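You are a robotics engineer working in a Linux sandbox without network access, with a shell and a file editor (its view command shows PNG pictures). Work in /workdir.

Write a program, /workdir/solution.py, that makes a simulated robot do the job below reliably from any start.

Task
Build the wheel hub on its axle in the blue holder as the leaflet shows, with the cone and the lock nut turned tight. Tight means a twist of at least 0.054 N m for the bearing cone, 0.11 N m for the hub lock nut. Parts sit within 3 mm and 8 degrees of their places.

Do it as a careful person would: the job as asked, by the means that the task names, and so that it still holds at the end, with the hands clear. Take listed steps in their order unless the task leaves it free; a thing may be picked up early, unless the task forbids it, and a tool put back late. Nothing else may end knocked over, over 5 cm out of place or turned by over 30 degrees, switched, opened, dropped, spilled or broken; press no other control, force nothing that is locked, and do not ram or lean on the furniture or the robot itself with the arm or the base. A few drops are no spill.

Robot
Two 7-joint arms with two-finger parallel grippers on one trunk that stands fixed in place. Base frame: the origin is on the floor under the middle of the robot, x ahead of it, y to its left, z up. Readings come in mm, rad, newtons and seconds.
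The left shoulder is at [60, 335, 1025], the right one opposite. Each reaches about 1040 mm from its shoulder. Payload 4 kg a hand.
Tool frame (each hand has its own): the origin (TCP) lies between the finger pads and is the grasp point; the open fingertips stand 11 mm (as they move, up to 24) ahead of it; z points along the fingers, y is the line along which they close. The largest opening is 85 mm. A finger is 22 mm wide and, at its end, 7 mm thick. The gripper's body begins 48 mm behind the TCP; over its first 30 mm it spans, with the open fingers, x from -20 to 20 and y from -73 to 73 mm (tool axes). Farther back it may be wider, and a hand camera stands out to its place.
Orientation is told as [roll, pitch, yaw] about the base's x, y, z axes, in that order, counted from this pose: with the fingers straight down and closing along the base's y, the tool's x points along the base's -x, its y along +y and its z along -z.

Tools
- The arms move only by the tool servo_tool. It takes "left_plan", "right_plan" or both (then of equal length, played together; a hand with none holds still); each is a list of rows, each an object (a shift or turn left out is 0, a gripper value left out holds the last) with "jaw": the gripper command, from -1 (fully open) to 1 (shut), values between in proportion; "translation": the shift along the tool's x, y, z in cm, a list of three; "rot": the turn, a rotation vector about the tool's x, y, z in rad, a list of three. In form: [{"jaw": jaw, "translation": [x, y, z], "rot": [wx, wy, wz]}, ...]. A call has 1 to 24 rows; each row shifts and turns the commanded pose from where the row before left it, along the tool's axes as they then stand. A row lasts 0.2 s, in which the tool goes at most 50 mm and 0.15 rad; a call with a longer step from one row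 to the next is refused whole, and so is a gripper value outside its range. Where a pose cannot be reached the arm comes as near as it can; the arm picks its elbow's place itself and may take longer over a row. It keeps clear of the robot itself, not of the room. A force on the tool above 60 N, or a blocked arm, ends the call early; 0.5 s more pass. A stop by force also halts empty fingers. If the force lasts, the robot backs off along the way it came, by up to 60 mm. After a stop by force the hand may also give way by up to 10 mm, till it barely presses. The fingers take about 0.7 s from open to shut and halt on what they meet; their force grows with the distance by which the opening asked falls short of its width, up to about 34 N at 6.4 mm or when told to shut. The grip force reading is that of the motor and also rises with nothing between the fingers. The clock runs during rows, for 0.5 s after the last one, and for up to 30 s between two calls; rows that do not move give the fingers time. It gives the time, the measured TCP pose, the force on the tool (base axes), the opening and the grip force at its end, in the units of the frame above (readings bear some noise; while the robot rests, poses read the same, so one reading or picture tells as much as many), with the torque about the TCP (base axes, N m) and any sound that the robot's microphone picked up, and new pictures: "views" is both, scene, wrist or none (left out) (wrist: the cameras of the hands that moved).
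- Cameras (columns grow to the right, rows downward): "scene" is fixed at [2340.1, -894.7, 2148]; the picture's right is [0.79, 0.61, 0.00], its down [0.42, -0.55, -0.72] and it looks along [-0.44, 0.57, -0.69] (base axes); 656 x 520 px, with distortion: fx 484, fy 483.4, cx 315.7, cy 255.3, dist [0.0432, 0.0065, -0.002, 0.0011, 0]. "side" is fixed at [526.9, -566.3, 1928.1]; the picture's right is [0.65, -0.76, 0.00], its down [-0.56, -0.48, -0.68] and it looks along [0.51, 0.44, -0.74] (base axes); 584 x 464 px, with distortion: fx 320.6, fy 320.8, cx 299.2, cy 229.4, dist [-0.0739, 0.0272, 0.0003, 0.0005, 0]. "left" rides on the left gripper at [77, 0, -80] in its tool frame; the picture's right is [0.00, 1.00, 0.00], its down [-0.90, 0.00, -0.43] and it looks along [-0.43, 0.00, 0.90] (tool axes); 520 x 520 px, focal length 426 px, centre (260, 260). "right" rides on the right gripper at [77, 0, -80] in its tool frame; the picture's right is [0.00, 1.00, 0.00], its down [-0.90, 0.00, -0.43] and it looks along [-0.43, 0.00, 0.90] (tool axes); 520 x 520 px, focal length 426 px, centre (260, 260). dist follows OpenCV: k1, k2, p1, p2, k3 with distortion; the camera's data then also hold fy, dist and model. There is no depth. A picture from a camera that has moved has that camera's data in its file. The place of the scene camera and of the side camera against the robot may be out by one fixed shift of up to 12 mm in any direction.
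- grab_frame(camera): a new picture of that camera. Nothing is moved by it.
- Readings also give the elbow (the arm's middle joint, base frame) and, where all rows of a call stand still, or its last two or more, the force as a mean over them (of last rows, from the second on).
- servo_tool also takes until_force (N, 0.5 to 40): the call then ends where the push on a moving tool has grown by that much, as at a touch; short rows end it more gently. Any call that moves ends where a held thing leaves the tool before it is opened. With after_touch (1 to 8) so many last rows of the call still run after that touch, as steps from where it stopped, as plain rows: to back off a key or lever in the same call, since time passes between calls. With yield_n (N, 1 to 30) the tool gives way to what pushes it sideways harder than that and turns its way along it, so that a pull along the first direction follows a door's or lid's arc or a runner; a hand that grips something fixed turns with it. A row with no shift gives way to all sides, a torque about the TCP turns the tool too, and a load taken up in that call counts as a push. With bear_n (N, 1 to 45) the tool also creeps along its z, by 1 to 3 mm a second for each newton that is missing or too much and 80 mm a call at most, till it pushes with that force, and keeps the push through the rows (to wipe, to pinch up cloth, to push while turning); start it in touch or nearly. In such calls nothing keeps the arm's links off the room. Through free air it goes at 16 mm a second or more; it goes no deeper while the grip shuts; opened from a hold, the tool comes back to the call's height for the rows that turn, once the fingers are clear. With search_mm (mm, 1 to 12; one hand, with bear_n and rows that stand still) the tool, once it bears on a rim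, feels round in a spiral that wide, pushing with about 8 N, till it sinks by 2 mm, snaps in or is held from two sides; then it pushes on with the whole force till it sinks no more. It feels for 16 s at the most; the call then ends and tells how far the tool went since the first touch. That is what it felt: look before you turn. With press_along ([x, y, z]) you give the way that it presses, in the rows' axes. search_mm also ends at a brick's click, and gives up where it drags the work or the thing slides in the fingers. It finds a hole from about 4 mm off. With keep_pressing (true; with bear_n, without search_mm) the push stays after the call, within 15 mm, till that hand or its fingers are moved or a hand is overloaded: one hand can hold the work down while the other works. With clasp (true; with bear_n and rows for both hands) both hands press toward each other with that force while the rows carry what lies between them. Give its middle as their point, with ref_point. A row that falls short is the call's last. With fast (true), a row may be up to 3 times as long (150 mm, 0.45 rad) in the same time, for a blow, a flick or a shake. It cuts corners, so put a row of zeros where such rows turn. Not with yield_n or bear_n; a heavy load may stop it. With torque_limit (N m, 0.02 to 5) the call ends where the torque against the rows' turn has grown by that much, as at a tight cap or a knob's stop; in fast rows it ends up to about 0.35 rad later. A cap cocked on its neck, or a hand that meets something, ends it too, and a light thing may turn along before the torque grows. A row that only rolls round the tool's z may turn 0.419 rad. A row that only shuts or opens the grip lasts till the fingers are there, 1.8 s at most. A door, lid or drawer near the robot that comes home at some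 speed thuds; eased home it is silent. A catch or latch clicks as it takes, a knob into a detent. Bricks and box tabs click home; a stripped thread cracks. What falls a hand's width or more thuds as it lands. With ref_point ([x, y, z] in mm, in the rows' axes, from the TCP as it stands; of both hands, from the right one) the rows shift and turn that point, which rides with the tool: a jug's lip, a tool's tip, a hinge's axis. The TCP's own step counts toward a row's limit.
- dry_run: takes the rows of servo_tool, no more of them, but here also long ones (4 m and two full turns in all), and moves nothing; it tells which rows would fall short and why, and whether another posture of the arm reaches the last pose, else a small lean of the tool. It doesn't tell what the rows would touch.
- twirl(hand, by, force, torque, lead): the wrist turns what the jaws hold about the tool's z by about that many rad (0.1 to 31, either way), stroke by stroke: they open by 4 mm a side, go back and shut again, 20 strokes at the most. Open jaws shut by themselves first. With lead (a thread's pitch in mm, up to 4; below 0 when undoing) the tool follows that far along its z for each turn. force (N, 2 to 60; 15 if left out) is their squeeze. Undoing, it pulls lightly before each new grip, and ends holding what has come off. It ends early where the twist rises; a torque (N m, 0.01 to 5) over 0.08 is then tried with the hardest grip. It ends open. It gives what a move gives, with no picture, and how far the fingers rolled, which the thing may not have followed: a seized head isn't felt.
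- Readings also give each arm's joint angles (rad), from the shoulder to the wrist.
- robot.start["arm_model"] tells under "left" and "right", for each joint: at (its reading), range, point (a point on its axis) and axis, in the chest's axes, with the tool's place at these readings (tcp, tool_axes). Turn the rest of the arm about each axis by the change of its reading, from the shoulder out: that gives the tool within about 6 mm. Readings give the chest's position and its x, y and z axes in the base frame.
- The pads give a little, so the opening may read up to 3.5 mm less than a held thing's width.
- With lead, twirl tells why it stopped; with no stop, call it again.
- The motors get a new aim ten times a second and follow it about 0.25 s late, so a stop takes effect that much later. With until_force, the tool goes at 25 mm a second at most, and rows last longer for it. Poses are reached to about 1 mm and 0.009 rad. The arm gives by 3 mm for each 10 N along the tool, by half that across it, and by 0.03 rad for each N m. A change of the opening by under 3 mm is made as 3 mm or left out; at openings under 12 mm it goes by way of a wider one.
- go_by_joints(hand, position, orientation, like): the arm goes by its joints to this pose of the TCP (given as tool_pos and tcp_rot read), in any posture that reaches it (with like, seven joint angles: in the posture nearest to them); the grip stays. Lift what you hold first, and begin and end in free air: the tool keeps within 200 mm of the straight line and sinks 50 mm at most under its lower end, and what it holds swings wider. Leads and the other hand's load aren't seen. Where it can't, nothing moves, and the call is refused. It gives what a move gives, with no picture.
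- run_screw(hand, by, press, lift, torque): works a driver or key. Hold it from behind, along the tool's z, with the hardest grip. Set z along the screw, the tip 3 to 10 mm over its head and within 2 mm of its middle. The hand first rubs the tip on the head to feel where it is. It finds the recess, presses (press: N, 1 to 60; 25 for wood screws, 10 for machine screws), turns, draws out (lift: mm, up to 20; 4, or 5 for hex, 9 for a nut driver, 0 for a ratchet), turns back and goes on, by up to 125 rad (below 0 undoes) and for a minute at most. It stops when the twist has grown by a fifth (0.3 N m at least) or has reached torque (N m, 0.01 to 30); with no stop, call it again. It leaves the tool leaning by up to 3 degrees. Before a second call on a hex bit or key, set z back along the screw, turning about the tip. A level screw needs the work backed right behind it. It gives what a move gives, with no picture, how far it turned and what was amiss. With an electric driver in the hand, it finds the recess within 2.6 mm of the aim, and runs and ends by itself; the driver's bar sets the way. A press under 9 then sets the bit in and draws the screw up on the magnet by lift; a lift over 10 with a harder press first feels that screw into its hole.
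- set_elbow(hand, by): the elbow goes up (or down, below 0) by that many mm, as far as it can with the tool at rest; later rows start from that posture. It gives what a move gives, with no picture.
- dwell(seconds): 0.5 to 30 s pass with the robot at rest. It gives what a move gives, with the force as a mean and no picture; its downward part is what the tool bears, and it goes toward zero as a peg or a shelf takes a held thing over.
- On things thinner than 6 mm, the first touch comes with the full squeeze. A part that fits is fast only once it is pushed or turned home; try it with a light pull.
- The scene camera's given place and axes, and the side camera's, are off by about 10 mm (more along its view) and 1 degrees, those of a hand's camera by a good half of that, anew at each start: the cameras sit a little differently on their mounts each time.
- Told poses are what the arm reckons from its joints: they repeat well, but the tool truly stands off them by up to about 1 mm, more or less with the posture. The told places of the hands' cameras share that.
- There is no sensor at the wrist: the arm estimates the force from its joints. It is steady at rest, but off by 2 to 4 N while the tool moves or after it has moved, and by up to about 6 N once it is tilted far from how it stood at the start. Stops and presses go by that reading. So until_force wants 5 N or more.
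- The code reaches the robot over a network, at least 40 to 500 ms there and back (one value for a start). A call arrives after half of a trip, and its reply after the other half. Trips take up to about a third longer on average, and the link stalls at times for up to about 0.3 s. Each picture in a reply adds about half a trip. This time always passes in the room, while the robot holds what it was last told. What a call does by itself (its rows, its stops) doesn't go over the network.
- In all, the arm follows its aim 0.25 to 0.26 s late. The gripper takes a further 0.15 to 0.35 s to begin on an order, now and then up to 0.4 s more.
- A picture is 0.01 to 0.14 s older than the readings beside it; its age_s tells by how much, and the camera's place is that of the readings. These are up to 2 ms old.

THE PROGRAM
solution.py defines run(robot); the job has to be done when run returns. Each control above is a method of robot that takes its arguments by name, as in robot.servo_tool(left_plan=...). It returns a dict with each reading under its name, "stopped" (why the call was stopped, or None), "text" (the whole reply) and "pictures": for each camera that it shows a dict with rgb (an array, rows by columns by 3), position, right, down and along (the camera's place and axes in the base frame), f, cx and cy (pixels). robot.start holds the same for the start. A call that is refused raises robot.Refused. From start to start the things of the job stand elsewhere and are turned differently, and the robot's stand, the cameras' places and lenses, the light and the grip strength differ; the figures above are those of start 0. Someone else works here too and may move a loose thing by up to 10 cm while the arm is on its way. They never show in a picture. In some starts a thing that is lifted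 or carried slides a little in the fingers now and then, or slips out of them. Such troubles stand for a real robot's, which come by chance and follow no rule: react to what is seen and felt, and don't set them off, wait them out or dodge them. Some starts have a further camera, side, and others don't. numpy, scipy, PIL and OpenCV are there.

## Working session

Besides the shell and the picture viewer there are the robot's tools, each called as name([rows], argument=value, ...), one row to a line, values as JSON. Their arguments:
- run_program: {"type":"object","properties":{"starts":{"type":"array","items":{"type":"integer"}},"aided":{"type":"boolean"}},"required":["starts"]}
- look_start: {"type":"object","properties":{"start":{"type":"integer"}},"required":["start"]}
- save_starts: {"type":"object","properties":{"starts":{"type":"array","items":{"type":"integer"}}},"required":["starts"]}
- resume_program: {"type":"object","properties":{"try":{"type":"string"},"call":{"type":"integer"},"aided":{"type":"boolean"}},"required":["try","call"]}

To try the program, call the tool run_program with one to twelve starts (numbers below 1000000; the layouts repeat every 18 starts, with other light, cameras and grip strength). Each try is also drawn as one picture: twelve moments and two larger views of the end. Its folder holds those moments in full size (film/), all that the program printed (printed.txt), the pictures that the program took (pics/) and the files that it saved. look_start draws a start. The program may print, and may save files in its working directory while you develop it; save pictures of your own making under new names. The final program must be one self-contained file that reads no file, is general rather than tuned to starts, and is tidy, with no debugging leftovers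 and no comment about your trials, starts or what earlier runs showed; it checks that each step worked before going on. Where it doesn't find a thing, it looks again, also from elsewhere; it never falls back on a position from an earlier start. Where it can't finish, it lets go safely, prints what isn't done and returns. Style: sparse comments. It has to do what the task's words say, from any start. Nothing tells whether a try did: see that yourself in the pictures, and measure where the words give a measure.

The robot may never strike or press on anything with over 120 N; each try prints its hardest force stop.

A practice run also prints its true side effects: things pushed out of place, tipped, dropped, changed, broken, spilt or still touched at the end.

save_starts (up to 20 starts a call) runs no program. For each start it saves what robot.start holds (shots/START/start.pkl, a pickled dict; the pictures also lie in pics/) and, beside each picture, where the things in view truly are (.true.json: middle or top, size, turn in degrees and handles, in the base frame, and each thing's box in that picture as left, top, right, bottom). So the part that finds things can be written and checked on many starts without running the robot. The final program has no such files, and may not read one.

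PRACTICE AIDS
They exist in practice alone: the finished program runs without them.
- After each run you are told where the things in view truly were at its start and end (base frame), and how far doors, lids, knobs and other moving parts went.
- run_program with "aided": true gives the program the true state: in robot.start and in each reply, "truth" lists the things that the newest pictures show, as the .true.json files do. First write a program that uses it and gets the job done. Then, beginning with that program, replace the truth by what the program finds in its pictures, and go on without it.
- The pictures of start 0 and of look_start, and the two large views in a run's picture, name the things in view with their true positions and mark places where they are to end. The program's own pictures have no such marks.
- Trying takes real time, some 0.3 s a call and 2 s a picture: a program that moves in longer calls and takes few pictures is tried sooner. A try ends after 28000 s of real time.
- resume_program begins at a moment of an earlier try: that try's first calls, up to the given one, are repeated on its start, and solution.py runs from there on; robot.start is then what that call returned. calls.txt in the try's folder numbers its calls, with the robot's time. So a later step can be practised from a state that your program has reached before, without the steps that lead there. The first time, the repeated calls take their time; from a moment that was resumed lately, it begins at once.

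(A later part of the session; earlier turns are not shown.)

run_program(starts=[0,8,3,9,13,5], aided=true)

```text
start 0: the program ran to its end; ended at 497 s after 242 calls; force stops 0; side effects: none; picture: runs/030_start0/film.png
truly, at the start (base frame, mm): hub axle middle [568.0, 239.0, 833.0], turned -70.0 degrees; dust ring middle [590.0, -45.0, 770.0], turned -99.0 degrees; ball cage middle [639.0, -52.0, 771.0], turned -99.0 degrees; hub shell middle [781.0, 88.0, 783.0], turned 153.0 degrees; ball cage middle [632.0, -102.0, 771.0], turned -99.0 degrees; dust ring middle [582.0, -94.0, 770.0], turned -99.0 degrees; brass spacer middle [575.0, -144.0, 770.0], turned -99.0 degrees; bearing cone middle [711.0, -57.0, 771.0], turned -50.0 degrees; hub lock nut middle [624.0, -151.0, 772.0], turned -99.0 degrees; axle block middle [568.0, 239.0, 764.0], turned -70.0 degrees; hub parts board middle [632.0, -102.0, 762.0], turned -99.0 degrees
truly, at the end (base frame, mm): hub axle middle [654.0, 78.0, 854.0], turned -39.0 degrees; dust ring middle [590.0, -45.0, 770.0], turned -99.0 degrees; ball cage middle [639.0, -52.0, 771.0], turned -99.0 degrees; hub shell middle [781.0, 88.0, 783.0], turned 153.0 degrees; ball cage middle [632.0, -102.0, 771.0], turned -99.0 degrees; dust ring middle [582.0, -94.0, 770.0], turned -99.0 degrees; brass spacer middle [575.0, -144.0, 770.0], turned -99.0 degrees; bearing cone middle [711.0, -57.0, 771.0], turned -50.0 degrees; hub lock nut middle [624.0, -151.0, 772.0], turned -99.0 degrees; hub parts board middle [632.0, -102.0, 762.0], turned -99.0 degrees; hand brush middle [750.0, -350.0, 789.0], turned 5.0 degrees
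cage [ 632.2  -101.83  765.46] 0.589 0.577 2
[189 371s] cand hub shell [781.5   88.07 748.76] 0.567 0.444 2
[189 371s] cand bearing cone [712.   -57.08 758.51] 0.702 0.587 2
[189 371s] cand brass spacer [ 576.05 -144.01  765.91] 0.639 0.635 2
[189 371s] cand lock nut [ 624.7  -151.23  766.66] 0.725 0.698 2
[189 371s] stock [('dust ring', [584.0, -94.0, 768.0]), ('dust ring', [590.0, -45.0, 766.0]), ('ball cage', [640.0, -52.0, 771.0]), ('ball cage', [632.0, -102.0, 769.0]), ('hub shell', [781.0, 88.0, 782.0]), ('bearing cone', [712.0, -57.0, 770.0]), ('brass spacer', [576.0, -144.0, 768.0]), ('lock nut', [625.0, -151.0, 771.0])]
[189 371s] search axle 0.648 [641.08 113.57 820.02] [ 0.04 -0.13  0.99]
[196 392s] lies axle 0.534 [638.4  127.07 820.62] [0.05 0.   1.  ]
[196 392s] close axle [638.4  127.07 820.62] False
[205 409s] search axle 0.471 [700.88  92.63 773.61] [ 0.19 -0.93  0.31]
[215 431s] search axle 0.571 [602.14 436.37 836.8 ] [-0.08  0.01  1.  ]
[225 453s] cand axle [684.6  374.47 757.81] 0.272 0.15 1
[225 453s] cand dust ring [583.76 -93.99 765.91] 0.683 0.682 2
[225 453s] cand dust ring [589.59 -45.2  763.31] 0.655 0.629 2
[225 453s] cand ball cage [639.7  -52.08 765.36] 0.599 0.592 2
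[225 453s] cand ball cage [ 632.05 -101.83  764.76] 0.585 0.575 2
[225 453s] cand hub shell [781.2   88.27 749.21] 0.564 0.442 2
[225 453s] cand bearing cone [711.85 -57.03 758.66] 0.704 0.569 2
[225 453s] cand brass spacer [ 575.7  -144.51  764.76] 0.641 0.636 2
[225 453s] cand lock nut [ 624.7  -151.23  766.36] 0.718 0.7 2
[225 453s] stock [('dust ring', [584.0, -94.0, 768.0]), ('dust ring', [590.0, -45.0, 766.0]), ('ball cage', [640.0, -52.0, 769.0]), ('ball cage', [632.0, -102.0, 768.0]), ('hub shell', [781.0, 88.0, 782.0]), ('bearing cone', [712.0, -57.0, 770.0]), ('brass spacer', [576.0, -145.0, 767.0]), ('lock nut', [625.0, -151.0, 770.0])]
[225 453s] search axle 0.619 [686.33  34.26 824.6 ] [-0.08  0.02  1.  ]
[232 473s] lies axle 0.468 [632.09  61.19 822.31] [0.04 0.1  0.99]
[232 473s] close axle [632.09  61.19 822.31] False
[241 491s] search axle 0.527 [700.58  92.87 778.41] [ 0.13 -0.92  0.38]
Stopped: the axle could not be found or picked up. Not done: axle, dust ring, ball cage, hub shell, ball cage, dust ring, bearing cone, brass spacer, lock nut.
[242 497s] SHORT [ -1.84   0.56 -16.41] -0.003 0.005 [ 0.58  1.14  0.41  0.04 -0.41  1.49  0.02]
[242 497s] END 456.832 [-0.57  0.09 -0.06  0.33 -0.55  0.53 -0.21] [0.9  1.06 0.63 2.07 0.1  1.6  1.86] 642

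start 8: the program ran to its end; ended at 326 s after 147 calls; force stops 0; side effects: none; picture: runs/030_start8/film.png
truly, at the start (base frame, mm): hub axle middle [604.0, 246.0, 833.0], turned -67.0 degrees; dust ring middle [670.0, -48.0, 770.0], turned -121.0 degrees; ball cage middle [712.0, -74.0, 771.0], turned -121.0 degrees; hub shell middle [777.0, 120.0, 783.0], turned -164.0 degrees; ball cage middle [686.0, -116.0, 771.0], turned -121.0 degrees; dust ring middle [644.0, -90.0, 770.0], turned -121.0 degrees; brass spacer middle [618.0, -133.0, 770.0], turned -121.0 degrees; bearing cone middle [696.0, -193.0, 771.0], turned -153.0 degrees; hub lock nut middle [660.0, -159.0, 772.0], turned -121.0 degrees; axle block middle [604.0, 246.0, 764.0], turned -67.0 degrees; hub parts board middle [686.0, -116.0, 762.0], turned -121.0 degrees; hand brush middle [750.0, -350.0, 789.0], turned 5.0 degrees
truly, at the end (base frame, mm): hub axle middle [664.0, 80.0, 850.0], turned -93.0 degrees; dust ring middle [670.0, -48.0, 770.0], turned -121.0 degrees; ball cage middle [712.0, -74.0, 771.0], turned -121.0 degrees; hub shell middle [777.0, 120.0, 783.0], turned -164.0 degrees; dust ring middle [644.0, -90.0, 770.0], turned -121.0 degrees; bearing cone middle [696.0, -193.0, 771.0], turned -153.0 degrees; hub lock nut middle [660.0, -159.0, 772.0], turned -121.0 degrees; axle block middle [600.0, 251.0, 764.0], turned -67.0 degrees; hub parts board middle [686.0, -116.0, 762.0], turned -121.0 degrees
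85.0, -117.0, 768.0]), ('ball cage', [710.0, -73.0, 769.0]), ('hub shell', [775.0, 120.0, 781.0]), ('bearing cone', [694.0, -192.0, 770.0]), ('brass spacer', [616.0, -132.0, 766.0]), ('lock nut', [659.0, -159.0, 770.0])]
[70 148s] lies axle 0.516 [630.4   67.66 758.14] [-0.13  0.99 -0.09]
[70 148s] close axle [630.4   67.66 758.14] False
[79 168s] search axle 0.894 [673.98 142.82 771.14] [ 0.98 -0.03  0.18]
[86 184s] lies axle 1.329 [672.13 147.15 757.99] [ 1.    0.04 -0.06]
[86 184s] close axle [672.13 147.15 757.99] True
[86 184s] grip 202.15 -1.296 0.339 0 [ 1.    0.04 -0.06] 131 [ 7.  -0.  19.7]
[93 200s] down [-0.47 -0.33  0.04] None
[94 202s] took 8.8
[98 213s]    T hub axle [693.0, 201.0, 783.0] -51.0 90 [771.0, 794.0]
[98 213s] hold axle 0.259 0.16 [-0.34  0.37 -0.15] 8.8
[101 219s]    T hub axle [693.0, 200.0, 792.0] -50.0 99 [770.0, 815.0]
[101 219s] hold axle 0.262 0.0 [ 0.  0. -0.] 8.8
[101 219s] aside axle [652.6  166.83 782.15] -0.094 1.477
[102 227s] lower [0.49 0.33 0.67] -20.51 False
[108 244s]    T hub axle [699.0, 193.0, 758.0] -44.0 93 [741.0, 775.0]
[112 250s] lies axle 1.259 [696.61 193.47 757.71] [-0.83 -0.56 -0.03]
[112 250s] close axle [696.61 193.47 757.71] True
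[112 250s] grip 75.068 -0.861 0.815 0.9 [-0.83 -0.56 -0.03] 70 [-4.   0.  19.7]
[116 262s] down [ 0.12 -0.09  0.13] None
[117 264s] took 8.8
[121 273s]    T hub axle [664.0, 41.0, 885.0] -74.0 2 [811.0, 958.0]
[121 273s] hold axle 0.359 0.0 [ 0.48  1.02 -1.2 ] 8.8
[124 282s] lower [ 0.47 -0.06  1.25] 6.745 False
[125 284s] lower [0.77 0.03 9.52] 6.521 True
[127 286s] twist None
[128 289s] lower [ 1.2  -0.37  9.64] 6.636 True
[130 291s] twist None
[131 294s] lower [1.02 0.32 9.48] 6.476 True
[133 297s] twist None
[134 300s] lower [ 0.73 -0.25  8.68] 5.676 True
[136 303s] STOP servo_tool stopped in row 2 (left hand): the torque grew by the amount asked; the commanded pose is now the measured one
[136 303s] twist stopped in row 2 (left hand): the torque grew by the amount asked; the commanded pose is now the measured one
[137 306s] lower [ 0.75 -0.42  4.02] 1.02 False
[144 320s]    T hub axle [664.0, 80.0, 850.0] -93.0 0 [777.0, 923.0]
[146 323s] change 0.899
[146 323s] tip [ -0.35   0.35 144.95] 0.557
[146 323s] seen axle [-0.36  0.51 -0.25] 0.522
Stopped: test over. Not done: dust ring, ball cage, hub shell, ball cage, dust ring, bearing cone, brass spacer, lock nut.
[147 326s] END 285.392 [-0.27  0.18 -0.61  0.36 -0.81  0.26 -1.6 ] [1.08 1.14 0.89 1.98 0.61 1.32 1.93] 642

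start 3: the program ran to its end; ended at 146 s after 83 calls; force stops 0; side effects: none; picture: runs/030_start3/film.png
truly, at the start (base frame, mm): hub axle middle [586.0, 219.0, 833.0], turned -96.0 degrees; dust ring middle [618.0, -77.0, 770.0], turned -102.0 degrees; ball cage middle [667.0, -88.0, 771.0], turned -102.0 degrees; hub shell middle [563.0, 127.0, 783.0], turned 154.0 degrees; ball cage middle [656.0, -137.0, 771.0], turned -102.0 degrees; dust ring middle [607.0, -126.0, 770.0], turned -102.0 degrees; brass spacer middle [597.0, -175.0, 770.0], turned -102.0 degrees; bearing cone middle [560.0, 26.0, 761.0], turned 83.0 degrees; hub lock nut middle [646.0, -186.0, 772.0], turned -102.0 degrees; axle block middle [586.0, 219.0, 764.0], turned -96.0 degrees; hub parts board middle [656.0, -137.0, 762.0], turned -102.0 degrees; leaflet middle [688.0, 522.0, 883.0], turned -77.0 degrees; hand brush middle [750.0, -350.0, 789.0], turned 5.0 degrees
truly, at the end (base frame, mm): hub axle middle [665.0, 80.0, 850.0], turned -87.0 degrees; dust ring middle [618.0, -77.0, 770.0], turned -102.0 degrees; ball cage middle [667.0, -88.0, 771.0], turned -102.0 degrees; hub shell middle [563.0, 127.0, 783.0], turned 154.0 degrees; ball cage middle [656.0, -137.0, 771.0], turned -102.0 degrees; dust ring middle [607.0, -126.0, 770.0], turned -102.0 degrees; brass spacer middle [597.0, -175.0, 770.0], turned -102.0 degrees; bearing cone middle [560.0, 26.0, 761.0], turned 83.0 degrees; hub lock nut middle [646.0, -186.0, 772.0], turned -102.0 degrees; axle block middle [588.0, 218.0, 764.0], turned -97.0 degrees; hub parts board middle [656.0, -137.0, 762.0], turned -102.0 degrees; leaflet middle [688.0, 522.0, 883.0], turned -77.0 degrees
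]), ('ball cage', [656.0, -136.0, 768.0]), ('hub shell', [563.0, 128.0, 784.0]), ('bearing cone', [560.0, 28.0, 761.0]), ('brass spacer', [597.0, -173.0, 770.0]), ('lock nut', [645.0, -184.0, 771.0])]
[22 39s] bore [664.44  81.05 750.02] 0.549
[32 52s] cand axle [586.39 220.35 760.52] 0.545 0.378 2
[32 52s] close axle [586.24 220.35 833.02] True
[32 52s] grip 0.0 -119.0 0.0 0 [0. 0. 1.] 131 [ 0.   0.  11.7]
[39 63s] down [-0.24  0.15  1.08] None
[40 65s] took 8.8
[42 69s] TESTDROP axle
[44 73s] SLIP axle [582.51 223.79 795.11] [-81.93 142.73  18.09] 0
[49 81s]    T hub axle [591.0, 214.0, 833.0] -86.0 5 [759.0, 907.0]
[49 81s]    T axle block [588.0, 219.0, 764.0] -97.0 0 [750.0, 777.0]
[55 90s] cand dust ring [ 607.56 -124.81  764.92] 0.726 0.724 2
[55 90s] cand dust ring [616.88 -76.38 764.12] 0.706 0.705 2
[55 90s] cand ball cage [ 655.59 -135.15  766.22] 0.578 0.505 2
[55 90s] cand ball cage [666.34 -85.9  766.47] 0.561 0.532 2
[55 90s] cand hub shell [563.29 128.35 750.97] 0.6 0.453 2
[55 90s] cand bearing cone [560.19  28.25 750.07] 0.738 0.727 2
[55 90s] cand brass spacer [ 597.41 -172.74  767.67] 0.667 0.663 2
[55 90s] cand lock nut [ 645.29 -184.05  766.12] 0.7 0.673 2
[55 90s] stock [('axle', [597.0, 211.0, 832.0]), ('dust ring', [608.0, -125.0, 767.0]), ('dust ring', [617.0, -76.0, 767.0]), ('ball cage', [666.0, -86.0, 770.0]), ('ball cage', [656.0, -135.0, 770.0]), ('hub shell', [563.0, 128.0, 784.0]), ('bearing cone', [560.0, 28.0, 761.0]), ('brass spacer', [597.0, -173.0, 770.0]), ('lock nut', [645.0, -184.0, 770.0])]
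[62 106s] lies axle 1.218 [591.12 215.12 834.03] [ 0.04 -0.07  1.  ]
[62 106s] close axle [589.42 218.02 833.02] True
[62 106s] grip 0.0 -102.0 0.0 0 [0. 0. 1.] 131 [ 0.   0.  11.7]
[66 118s] down [ 0.38 -0.02  0.98] None
[67 119s] took 8.8
[70 124s]    T hub axle [629.0, 89.0, 888.0] -86.0 4 [814.0, 962.0]
[70 124s]    T axle block [588.0, 218.0, 764.0] -97.0 0 [750.0, 777.0]
[70 124s] hold axle 0.37 -0.02 [ 0.2  -0.71 -0.31] 8.8
[74 132s] lower [ 0.33 -0.9  -0.6 ] 4.899 False
[75 134s] lower [ 0.26 -0.81  2.8 ] -0.196 False
[80 142s]    T hub axle [665.0, 80.0, 850.0] -87.0 0 [777.0, 923.0]
[82 144s] change 0.991
[82 144s] tip [  0.85   0.35 145.2 ] 0.667
[82 144s] seen axle [ 1.02  0.36 -0.9 ] 0.555
Stopped: test over. Not done: dust ring, ball cage, hub shell, ball cage, dust ring, bearing cone, brass spacer, lock nut.
[83 146s] END 139.675 [-0.02  0.16 -0.16  0.74 -0.14  0.54 -0.21] [0.59 0.98 0.08 1.97 0.13 1.46 0.28] 643

start 9: the program ran to its end; ended at 199 s after 97 calls; force stops 0; side effects: none; picture: runs/030_start9/film.png
truly, at the start (base frame, mm): hub axle middle [587.0, 189.0, 833.0], turned -70.0 degrees; dust ring middle [721.0, -53.0, 770.0], turned -106.0 degrees; ball cage middle [769.0, -66.0, 771.0], turned -106.0 degrees; hub shell middle [558.0, 79.0, 783.0], turned 18.0 degrees; ball cage middle [755.0, -114.0, 771.0], turned -106.0 degrees; dust ring middle [707.0, -101.0, 770.0], turned -106.0 degrees; brass spacer middle [693.0, -149.0, 770.0], turned -106.0 degrees; bearing cone middle [577.0, -31.0, 761.0], turned -155.0 degrees; hub lock nut middle [741.0, -163.0, 772.0], turned -106.0 degrees; axle block middle [587.0, 189.0, 764.0], turned -70.0 degrees
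truly, at the end (base frame, mm): hub axle middle [665.0, 80.0, 850.0], turned -90.0 degrees; dust ring middle [721.0, -53.0, 770.0], turned -106.0 degrees; ball cage middle [769.0, -66.0, 771.0], turned -106.0 degrees; hub shell middle [558.0, 79.0, 783.0], turned 18.0 degrees; ball cage middle [755.0, -114.0, 771.0], turned -106.0 degrees; dust ring middle [707.0, -101.0, 770.0], turned -106.0 degrees; bearing cone middle [577.0, -31.0, 761.0], turned -155.0 degrees; axle block middle [583.0, 189.0, 764.0], turned -73.0 degrees; hub parts board middle [755.0, -114.0, 762.0], turned -106.0 degrees
0s] close axle [587.77 189.27 832.68] True
[32 60s] grip 0.0 -119.0 0.0 0 [0. 0. 1.] 131 [ 0.   0.  11.7]
[37 71s] down [-0.37 -0.47  0.52] None
[38 73s] took 8.8
[40 77s] TESTDROP axle
[42 82s] SLIP axle [589.34 189.46 795.48] [-76.04 109.44  18.8 ] 0
[47 91s]    T hub axle [588.0, 189.0, 833.0] -61.0 5 [759.0, 907.0]
[47 91s]    T axle block [583.0, 189.0, 764.0] -73.0 0 [750.0, 777.0]
[53 102s] cand dust ring [ 707.99 -101.09  764.98] 0.7 0.7 2
[53 102s] cand dust ring [721.9  -53.55 765.38] 0.688 0.687 3
[53 102s] cand ball cage [ 756.02 -114.78  765.83] 0.559 0.543 2
[53 102s] cand ball cage [769.92 -66.63 766.03] 0.566 0.544 3
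[53 102s] cand hub shell [561.62  77.62 758.68] 0.555 0.441 1
[53 102s] cand bearing cone [578.12 -30.98 749.23] 0.701 0.687 2
[53 102s] cand brass spacer [ 694.51 -149.91  760.68] 0.633 0.631 2
[53 102s] cand lock nut [ 742.17 -162.58  766.78] 0.752 0.701 2
[53 102s] stock [('dust ring', [708.0, -101.0, 767.0]), ('dust ring', [722.0, -54.0, 768.0]), ('ball cage', [770.0, -67.0, 770.0]), ('ball cage', [756.0, -115.0, 769.0]), ('hub shell', [562.0, 78.0, 792.0]), ('bearing cone', [578.0, -31.0, 760.0]), ('brass spacer', [695.0, -150.0, 763.0]), ('lock nut', [742.0, -163.0, 771.0])]
[53 102s] search axle 1.212 [589.14 189.01 833.28] [0.08 0.01 1.  ]
[60 125s] lies axle 1.257 [589.74 189.19 833.3 ] [0.07 0.01 1.  ]
[60 125s] close axle [586.34 188.49 832.68] True
[60 125s] grip 0.0 -119.0 0.0 0 [0. 0. 1.] 131 [ 0.   0.  11.7]
[63 137s] down [ 0.66 -0.29  1.22] None
[64 139s] took 8.8
[67 144s]    T hub axle [629.0, 90.0, 888.0] -61.0 4 [814.0, 962.0]
[67 144s] hold axle 0.361 0.0 [-0.38 -0.05  0.15] 8.8
[73 157s] lower [ 0.57 -0.    0.45] 5.95 False
[74 159s] lower [ 1.24 -0.5   8.85] 5.846 True
[76 162s] twist None
[77 164s] lower [ 0.65 -0.11  8.85] 5.853 True
[79 167s] twist None
[80 169s] lower [ 0.79 -0.25  8.55] 5.549 True
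[82 172s] twist None
[83 175s] lower [ 0.47 -0.13  8.85] 5.847 True
[85 177s] twist None
[86 180s] lower [ 1.13 -0.55  8.35] 5.346 True
[88 183s] twist None
[89 185s] lower [-0.33 -0.09  3.45] 0.45 False
[94 194s]    T hub axle [665.0, 80.0, 850.0] -90.0 0 [777.0, 923.0]
[96 197s] change 0.912
[96 197s] tip [  0.4    0.   145.15] 0.62
[96 197s] seen axle [ 0.56  0.   -1.2 ] 0.542
Stopped: test over. Not done: dust ring, ball cage, hub shell, ball cage, dust ring, bearing cone, brass spacer, lock nut.
[97 199s] END 180.659 [-0.18  0.16 -0.15  0.67 -0.43  0.58 -0.08] [0.65 0.99 0.23 1.98 0.03 1.53 1.03] 644

start 13: the program ran to its end; ended at 257 s after 124 calls; force stops 0; side effects: none; picture: runs/030_start13/film.png
truly, at the start (base frame, mm): hub axle middle [306.0, 482.0, 833.0], turned -45.0 degrees; dust ring middle [586.0, 333.0, 770.0], turned -23.0 degrees; ball cage middle [606.0, 379.0, 771.0], turned -23.0 degrees; hub shell middle [477.0, 564.0, 783.0], turned 105.0 degrees; ball cage middle [652.0, 359.0, 771.0], turned -23.0 degrees; dust ring middle [633.0, 313.0, 770.0], turned -23.0 degrees; brass spacer middle [679.0, 294.0, 770.0], turned -23.0 degrees; bearing cone middle [451.0, 363.0, 761.0], turned -57.0 degrees; hub lock nut middle [698.0, 340.0, 772.0], turned -23.0 degrees; axle block middle [306.0, 482.0, 764.0], turned -45.0 degrees; leaflet middle [283.0, 810.0, 883.0], turned -41.0 degrees
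truly, at the end (base frame, mm): hub axle middle [485.0, 456.0, 850.0], turned -102.0 degrees; dust ring middle [586.0, 333.0, 770.0], turned -23.0 degrees; ball cage middle [606.0, 379.0, 771.0], turned -23.0 degrees; hub shell middle [477.0, 564.0, 783.0], turned 105.0 degrees; dust ring middle [633.0, 313.0, 770.0], turned -23.0 degrees; bearing cone middle [451.0, 363.0, 761.0], turned -57.0 degrees; axle block middle [307.0, 480.0, 764.0], turned -47.0 degrees; leaflet middle [283.0, 810.0, 883.0], turned -41.0 degrees; hub parts board middle [652.0, 359.0, 762.0], turned -23.0 degrees
('ball cage', [653.0, 361.0, 768.0]), ('ball cage', [606.0, 380.0, 770.0]), ('hub shell', [477.0, 566.0, 782.0]), ('bearing cone', [452.0, 365.0, 761.0]), ('brass spacer', [679.0, 296.0, 767.0]), ('lock nut', [698.0, 342.0, 771.0])]
[53 96s] search axle 1.1 [246.61 513.8  767.23] [-0.86  0.46 -0.22]
[57 116s] UNWIND [-2.62  1.14 -1.98  2.3   0.66  1.22  0.77]
[66 139s] lies axle 1.111 [246.83 513.98 768.72] [-0.86  0.46 -0.24]
[66 139s] close axle [246.83 513.98 768.72] True
[66 139s] grip 157.203 -2.66 -1.252 0.9 [-0.86  0.46 -0.24] 100 [-7.   0.  11.7]
[71 152s] down [0.69 0.55 0.7 ] None
[72 154s] took 8.9
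[74 161s] SHORT [-283.55  -16.7    39.87] -0.99 0.176 [-2.19  1.44 -1.48  2.53 -1.26 -0.61  2.72]
[75 161s]    T hub axle [363.0, 536.0, 827.0] -145.0 98 [805.0, 850.0]
[75 161s] hold axle 0.408 -0.02 [1.27 0.58 0.03] 8.9
[76 165s] SHORT [-272.77  -12.7    45.14] -0.959 0.144 [-2.14  1.4  -1.49  2.53 -1.22 -0.62  2.6 ]
[77 165s]    T hub axle [373.0, 539.0, 832.0] -142.0 98 [811.0, 854.0]
[77 165s] hold axle 0.417 0.0 [ 0.01  0.15 -0.  ] 8.9
[77 165s] aside axle [615.37 553.9  776.46] 0.682 -0.889
[80 181s] lower [-1.54  1.82  5.96] -0.13 True
[84 187s] SHORT [  51.34   48.27 -113.72] 0.003 0.359 [-2.14  1.57 -1.49  2.53 -1.16 -0.75  2.65]
[85 187s]    T hub axle [371.0, 531.0, 758.0] -99.0 93 [741.0, 775.0]
[89 192s] lies axle 1.009 [375.62 532.07 757.84] [-0.99  0.15 -0.04]
[89 192s] close axle [375.62 532.07 757.84] True
[89 192s] grip 132.086 -0.907 -0.836 0.9 [-0.99  0.15 -0.04] 70 [-4.  -0.  19.7]
[92 202s] down [1.16 0.22 0.35] None
[93 204s] took 8.9
[96 211s]    T hub axle [446.0, 458.0, 891.0] -83.0 1 [817.0, 964.0]
[96 211s] hold axle 0.274 0.02 [-1.38 -0.28  3.77] 8.9
[102 223s] lower [-0.34  0.01  0.97] 6.467 False
[103 224s] lower [-0.57  0.19  9.25] 6.248 True
[105 226s] twist None
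[106 228s] lower [-0.38 -0.1   9.3 ] 6.304 True
[108 231s] twist None
[109 233s] lower [-0.18  0.01  8.75] 5.748 True
[111 236s] twist None
[112 238s] lower [-0.06 -0.01  8.81] 5.813 True
[114 240s] twist None
[115 243s] lower [0.01 0.17 4.51] 1.512 True
[121 253s]    T hub axle [485.0, 456.0, 850.0] -102.0 0 [777.0, 923.0]
[123 255s] change 0.944
[123 255s] tip [  1.05   0.65 145.95] 0.6
[123 255s] seen axle [0.88 0.67 0.1 ] 0.526
Stopped: test over. Not done: dust ring, ball cage, hub shell, ball cage, dust ring, bearing cone, brass spacer, lock nut.
[124 257s] END 249.593 [-2.62 -0.2  -1.98  0.9  -2.05 -1.1  -0.42] [0.02 1.57 0.63 2.53 0.66 1.89 3.06] 643

start 5: the program ran to its end; ended at 541 s after 210 calls; force stops 0; side effects: none; picture: runs/030_start5/film.png
truly, at the start (base frame, mm): hub axle middle [700.0, 214.0, 833.0], turned -112.0 degrees; dust ring middle [676.0, -70.0, 770.0], turned -70.0 degrees; ball cage middle [723.0, -53.0, 771.0], turned -70.0 degrees; hub shell middle [566.0, 130.0, 783.0], turned 164.0 degrees; ball cage middle [740.0, -100.0, 771.0], turned -70.0 degrees; dust ring middle [692.0, -117.0, 770.0], turned -70.0 degrees; brass spacer middle [709.0, -164.0, 770.0], turned -70.0 degrees; bearing cone middle [698.0, 79.0, 771.0], turned 30.0 degrees; hub lock nut middle [756.0, -148.0, 772.0], turned -70.0 degrees
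truly, at the end (base frame, mm): hub axle middle [700.0, 214.0, 833.0], turned -112.0 degrees; dust ring middle [676.0, -70.0, 770.0], turned -70.0 degrees; ball cage middle [723.0, -53.0, 771.0], turned -70.0 degrees; hub shell middle [566.0, 130.0, 783.0], turned 164.0 degrees; ball cage middle [740.0, -100.0, 771.0], turned -70.0 degrees; dust ring middle [692.0, -117.0, 770.0], turned -70.0 degrees; brass spacer middle [709.0, -164.0, 770.0], turned -70.0 degrees; bearing cone middle [827.0, 114.0, 759.0], turned 91.0 degrees; hub lock nut middle [756.0, -148.0, 772.0], turned -70.0 degrees; hub parts board middle [740.0, -100.0, 762.0], turned -70.0 degrees; hand brush middle [750.0, -350.0, 789.0], turned 5.0 degrees; axle block middle [700.0, 214.0, 764.0], turned -112.0 degrees
] cand dust ring [675.6  -69.73 765.14] 0.663 0.663 2
[156 388s] cand dust ring [ 692.53 -116.19  766.64] 0.687 0.687 2
[156 388s] cand ball cage [739.35 -99.27 767.74] 0.594 0.593 2
[156 388s] cand ball cage [722.7  -52.32 766.39] 0.585 0.581 3
[156 388s] cand hub shell [566.15 131.33 750.94] 0.561 0.427 2
[156 388s] cand brass spacer [ 710.39 -164.78  763.19] 0.623 0.615 2
[156 388s] cand lock nut [ 756.35 -146.52  767.54] 0.725 0.716 2
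[156 388s] cand lock nut [494.2  495.33 758.69] 0.252 0.137 1
[156 388s] stock [('dust ring', [693.0, -116.0, 769.0]), ('dust ring', [676.0, -70.0, 768.0]), ('ball cage', [739.0, -99.0, 771.0]), ('ball cage', [723.0, -52.0, 770.0]), ('hub shell', [566.0, 131.0, 784.0]), ('brass spacer', [710.0, -165.0, 766.0]), ('lock nut', [756.0, -147.0, 772.0])]
[156 388s] search axle 0.656 [654.95 421.43 845.33] [ 0.08 -0.33  0.94]
[164 416s] lies axle 0.588 [651.97 382.84 808.8 ] [ 0.09 -0.6  -0.79]
[164 416s] close axle [651.97 382.84 808.8 ] False
[173 436s] search axle 0.548 [647.37  94.51 788.37] [ 0.16 -0.88  0.45]
[183 462s] search axle 0.589 [689.06  94.85 776.39] [-0.08 -0.94  0.32]
[193 488s] cand dust ring [675.57 -69.58 765.59] 0.661 0.661 2
[193 488s] cand dust ring [ 692.33 -115.99  767.59] 0.697 0.697 2
[193 488s] cand ball cage [739.4  -99.27 767.24] 0.587 0.586 2
[193 488s] cand ball cage [722.85 -52.47 766.29] 0.587 0.58 3
[193 488s] cand hub shell [566.15 131.33 750.94] 0.563 0.427 2
[193 488s] cand brass spacer [ 710.29 -165.08  761.99] 0.619 0.608 2
[193 488s] cand lock nut [ 756.5  -146.37  767.69] 0.725 0.712 2
[193 488s] stock [('dust ring', [692.0, -116.0, 770.0]), ('dust ring', [676.0, -70.0, 768.0]), ('ball cage', [739.0, -99.0, 771.0]), ('ball cage', [723.0, -52.0, 770.0]), ('hub shell', [566.0, 131.0, 784.0]), ('brass spacer', [710.0, -165.0, 764.0]), ('lock nut', [757.0, -146.0, 772.0])]
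[193 488s] search axle 0.641 [641.04 113.22 821.17] [ 0.05 -0.13  0.99]
[200 512s] lies axle 0.517 [636.85  66.46 777.96] [-0.02  0.93  0.36]
[200 512s] close axle [636.85  66.46 777.96] False
[209 534s] search axle 0.521 [639.26  70.11 769.45] [-0.03  1.   -0.02]
Stopped: the axle could not be found or picked up. Not done: axle, dust ring, ball cage, hub shell, ball cage, dust ring, bearing cone, brass spacer, lock nut.
[210 540s] SHORT [  0.07   1.6  -16.79] 0.003 0.007 [ 0.58  1.14  0.33  0.04 -0.32  1.49  0.01]
[210 540s] END 487.555 [-0.75  0.14 -0.32  0.29 -0.49  0.51 -0.21] [0.82 1.15 0.44 1.95 0.08 1.57 1.7 ] 642
```

```bash
cd /workdir && grep -v "cand [dbhl]" runs/030_start5/printed.txt | cut -c1-170 | head -60; echo; grep -v "cand [dbhl]" runs/030_start0/printed.txt | cut -c1-170 | head -70
```

```text
[17 33s] holder [665.1   81.08 749.69] 0.534 90.06 [ 0.33 -2.48 -6.16 -0.01 -0.   -0.01] 2369
[17 33s] cand axle [701.1  210.58 750.69] 0.311 0.117 3
[17 33s] stock [('axle', [701.0, 211.0, 824.0]), ('dust ring', [692.0, -116.0, 769.0]), ('dust ring', [675.0, -69.0, 769.0]), ('ball cage', [739.0, -99.0, 771.0]), ('ball
[22 51s] bore [664.4   80.93 749.69] 0.578
[32 68s] close bearing cone [698.05  79.88 770.69] True
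[32 68s] grip 10.762 -13.0 0.131 0 [0. 0. 1.] 18 [-7.    0.   18.43]
[36 77s] down [ 0.16  0.35 -0.22] None
[37 79s] took 20.4
[39 84s] TESTDROP bearing cone
[41 89s] SLIP bearing cone [690.95  76.08 795.  ] [26.54 -4.84 18.31] 0
[46 100s]    T bearing cone [827.0, 114.0, 759.0] 91.0 73 [742.0, 777.0]
[52 112s] stock [('axle', [702.0, 209.0, 820.0]), ('dust ring', [692.0, -116.0, 770.0]), ('dust ring', [676.0, -70.0, 768.0]), ('ball cage', [723.0, -52.0, 770.0]), ('bal
[52 112s] search bearing cone 1.052 [701.02 220.5  785.24] [-0.06 -0.37  0.93]
[59 135s] lies axle 0.435 [702.59 171.52 771.06] [ 0.   -0.98 -0.18]
[59 135s] close axle [702.59 171.52 771.06] False
[68 156s] cand axle [700.95 210.43 748.69] 0.294 0.128 3
[68 156s] stock [('dust ring', [692.0, -116.0, 770.0]), ('dust ring', [675.0, -70.0, 767.0]), ('ball cage', [723.0, -53.0, 770.0]), ('ball cage', [739.0, -99.0, 771.0]), 
[68 156s] search axle 1.019 [804.02 469.17 829.37] [-0.41 -0.34  0.85]
[76 184s] lies axle 0.356 [812.92 381.72 830.63] [-0.09 -0.    1.  ]
[76 184s] close axle [812.92 381.72 830.63] False
[85 204s] search axle 0.515 [639.    70.21 768.53] [-0.03  1.   -0.02]
[95 229s] search axle 0.703 [631.74 420.52 822.12] [ 0.02 -0.12  0.99]
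[103 252s] lies axle 0.681 [651.46 403.21 842.08] [ 0.06 -0.05  1.  ]
[109 264s] lies axle 0.607 [655.97 383.93 832.18] [ 0.01 -0.51 -0.86]
[109 264s] close axle [655.97 383.93 832.18] False
[119 286s] stock [('dust ring', [692.0, -117.0, 769.0]), ('dust ring', [676.0, -70.0, 767.0]), ('ball cage', [723.0, -53.0, 771.0]), ('ball cage', [739.0, -99.0, 771.0]),
[119 286s] search axle 0.738 [620.9  465.55 820.66] [-0.11  0.17 -0.98]
[127 317s] lies axle 0.502 [647.34 435.69 832.34] [-0.28  0.14  0.95]
[127 317s] close axle [647.34 435.69 832.34] False
[136 337s] search axle 0.555 [654.69  92.94 805.99] [ 0.24 -0.79  0.57]
[145 362s] SHORT [ 3.75 -2.65  1.1 ] 0.018 0.005 [ 0.75  0.55  0.04  1.32 -0.03  0.81  0.01]
[146 362s] search axle 0.579 [688.48  94.3  777.19] [-0.06 -0.96  0.27]
[156 388s] cand axle [701.1  210.13 749.39] 0.299 0.114 3
[156 388s] stock [('dust ring', [693.0, -116.0, 769.0]), ('dust ring', [676.0, -70.0, 768.0]), ('ball cage', [739.0, -99.0, 771.0]), ('ball cage', [723.0, -52.0, 770.0]),
[156 388s] search axle 0.656 [654.95 421.43 845.33] [ 0.08 -0.33  0.94]
[164 416s] lies axle 0.588 [651.97 382.84 808.8 ] [ 0.09 -0.6  -0.79]
[164 416s] close axle [651.97 382.84 808.8 ] False
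[173 436s] search axle 0.548 [647.37  94.51 788.37] [ 0.16 -0.88  0.45]
[183 462s] search axle 0.589 [689.06  94.85 776.39] [-0.08 -0.94  0.32]
[193 488s] stock [('dust ring', [692.0, -116.0, 770.0]), ('dust ring', [676.0, -70.0, 768.0]), ('ball cage', [739.0, -99.0, 771.0]), ('ball cage', [723.0, -52.0, 770.0]),
[193 488s] search axle 0.641 [641.04 113.22 821.17] [ 0.05 -0.13  0.99]
[200 512s] lies axle 0.517 [636.85  66.46 777.96] [-0.02  0.93  0.36]
[200 512s] close axle [636.85  66.46 777.96] False
[209 534s] search axle 0.521 [639.26  70.11 769.45] [-0.03  1.   -0.02]
Stopped: the axle could not be found or picked up. Not done: axle, dust ring, ball cage, hub shell, ball cage, dust ring, bearing cone, brass spacer, lock nut.
[210 540s] SHORT [  0.07   1.6  -16.79] 0.003 0.007 [ 0.58  1.14  0.33  0.04 -0.32  1.49  0.01]
[210 540s] END 487.555 [-0.75  0.14 -0.32  0.29 -0.49  0.51 -0.21] [0.82 1.15 0.44 1.95 0.08 1.57 1.7 ] 642

[17 26s] holder [665.1   79.93 748.81] 0.543 90.13 [-4.5   0.54 -3.02 -0.01  0.   -0.  ] 1266
[17 26s] cand axle [575.6  235.43 757.81] 0.235 0.16 1
[17 26s] cand axle [566.7  239.58 757.81] 0.488 0.28 1
[17 26s] stock [('axle', [567.0, 240.0, 831.0]), ('dust ring', [584.0, -94.0, 769.0]), ('dust ring', [590.0, -45.0, 766.0]), ('ball cage', [632.0, -102.0, 770.0]), ('ball
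[22 42s] bore [664.55  79.92 748.81] 0.547
[32 55s] cand axle [567.65 239.03 759.26] 0.517 0.233 2
[32 55s] close axle [567.5  239.03 831.81] True
[32 55s] grip 0.0 -119.0 0.0 0 [0. 0. 1.] 131 [ 0.   0.  11.7]
[37 65s] down [-0.1   0.27  0.49] None
[38 67s] took 8.8
[40 70s] TESTDROP axle
[42 74s] SLIP axle [568.82 241.73 793.63] [-95.73 161.8   17.82] 0
[47 83s]    T hub axle [568.0, 235.0, 833.0] -56.0 0 [760.0, 906.0]
[47 83s]    T axle block [568.0, 235.0, 764.0] -68.0 0 [750.0, 777.0]
[53 92s] cand axle [577.55 231.37 757.81] 0.228 0.143 1
[53 92s] cand axle [685.8  374.17 757.81] 0.264 0.125 1
[53 92s] cand axle [567.6  235.42 757.81] 0.502 0.27 1
[53 92s] stock [('axle', [568.0, 235.0, 831.0]), ('dust ring', [583.0, -94.0, 767.0]), ('dust ring', [589.0, -45.0, 765.0]), ('ball cage', [639.0, -52.0, 770.0]), ('ball 
[60 110s] lies axle 1.223 [569.38 235.43 833.38] [-0.01 -0.    1.  ]
[60 110s] close axle [568.68 235.28 831.81] True
[60 110s] grip 0.0 -102.0 0.0 0 [0. 0. 1.] 131 [ 0.   0.  11.7]
[67 124s] down [-0.18  0.32 -0.01] None
[68 126s] took 8.8
[71 131s]    T hub axle [624.0, 88.0, 888.0] -56.0 0 [815.0, 961.0]
[71 131s] hold axle 0.415 0.0 [-0.25  0.56 -0.35] 8.8
[75 140s] lower [0.33 0.03 0.65] 6.15 False
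[76 142s] lower [0.79 0.02 9.15] 6.151 True
[78 144s] STOP servo_tool stopped in row 2 (left hand): the torque grew by the amount asked; the commanded pose is now the measured one
[78 144s] twist stopped in row 2 (left hand): the torque grew by the amount asked; the commanded pose is now the measured one
[79 147s] lower [0.68 0.61 8.15] 5.153 True
[84 154s]    T hub axle [654.0, 78.0, 854.0] -39.0 10 [780.0, 929.0]
[86 156s] change 0.926
[86 156s] tip [ -4.5   -1.85 137.9 ] 0.094
[86 156s] seen axle [-2.75 -0.2  -1.  ] 0.224
[93 165s] lies axle 0.544 [694.22  62.81 760.86] [ 0.04  1.   -0.06]
[93 165s] close axle [694.22  62.81 760.86] False
[102 183s] stock [('dust ring', [583.0, -94.0, 766.0]), ('dust ring', [590.0, -45.0, 767.0]), ('ball cage', [640.0, -52.0, 771.0]), ('ball cage', [632.0, -102.0, 769.0]),
[102 183s] search axle 1.009 [786.35 404.95 835.42] [-0.39 -0.15  0.91]
[110 206s] lies axle 0.278 [728.38 467.72 822.88] [ 0.02 -0.06  1.  ]
[110 206s] close axle [728.38 467.72 822.88] False
[114 214s]    T leaflet [681.0, 528.0, 883.0] -78.0 0 [750.0, 1015.0]
[120 223s] search axle 0.485 [701.14  93.98 776.87] [ 0.21 -0.91  0.35]
[130 244s] search axle 0.723 [619.73 397.74 824.48] [ 0.04 -0.08  1.  ]
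[138 263s] lies axle 0.669 [637.92 365.06 821.6 ] [ 0.04 -0.13  0.99]
[144 273s] lies axle 0.723 [632.94 380.72 826.94] [-0.19  0.29 -0.94]
[144 273s] close axle [632.94 380.72 826.94] False
[153 289s] stock [('dust ring', [583.0, -94.0, 769.0]), ('dust ring', [591.0, -44.0, 769.0]), ('ball cage', [632.0, -102.0, 769.0]), ('ball cage', [639.0, -52.0, 771.0]),
[153 289s] search axle 0.714 [632.5   93.93 821.86] [ 0.07 -0.12  0.99]
[160 310s] lies axle 0.588 [641.47  42.78 822.86] [0.08 0.11 0.99]
[160 310s] close axle [641.47  42.78 822.86] False
[169 328s] search axle 0.51 [701.35  86.44 780.8 ] [ 0.12 -0.93  0.35]
[179 350s] search axle 0.595 [602.9  435.96 838.17] [-0.1  -0.03  0.99]
[189 371s] cand axle [684.5  374.72 757.81] 0.28 0.111 1
[189 371s] stock [('dust ring', [584.0, -94.0, 768.0]), ('dust ring', [590.0, -45.0, 766.0]), ('ball cage', [640.0, -52.0, 771.0]), ('ball cage', [632.0, -102.0, 769.0]),
[189 371s] search axle 0.648 [641.08 113.57 820.02] [ 0.04 -0.13  0.99]
[196 392s] lies axle 0.534 [638.4  127.07 820.62] [0.05 0.   1.  ]
[196 392s] close axle [638.4  127.07 820.62] False
[205 409s] search axle 0.471 [700.88  92.63 773.61] [ 0.19 -0.93  0.31]
[215 431s] search axle 0.571 [602.14 436.37 836.8 ] [-0.08  0.01  1.  ]
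[225 453s] cand axle [684.6  374.47 757.81] 0.272 0.15 1
[225 453s] stock [('dust ring', [584.0, -94.0, 768.0]), ('dust ring', [590.0, -45.0, 766.0]), ('ball cage', [640.0, -52.0, 769.0]), ('ball cage', [632.0, -102.0, 768.0]),
[225 453s] search axle 0.619 [686.33  34.26 824.6 ] [-0.08  0.02  1.  ]
[232 473s] lies axle 0.468 [632.09  61.19 822.31] [0.04 0.1  0.99]
[232 473s] close axle [632.09  61.19 822.31] False
[241 491s] search axle 0.527 [700.58  92.87 778.41] [ 0.13 -0.92  0.38]
Stopped: the axle could not be found or picked up. Not done: axle, dust ring, ball cage, hub shell, ball cage, dust ring, bearing cone, brass spacer, lock nut.
[242 497s] SHORT [ -1.84   0.56 -16.41] -0.003 0.005 [ 0.58  1.14  0.41  0.04 -0.41  1.49  0.02]
[242 497s] END 456.832 [-0.57  0.09 -0.06  0.33 -0.55  0.53 -0.21] [0.9  1.06 0.63 2.07 0.1  1.6  1.86] 642
```

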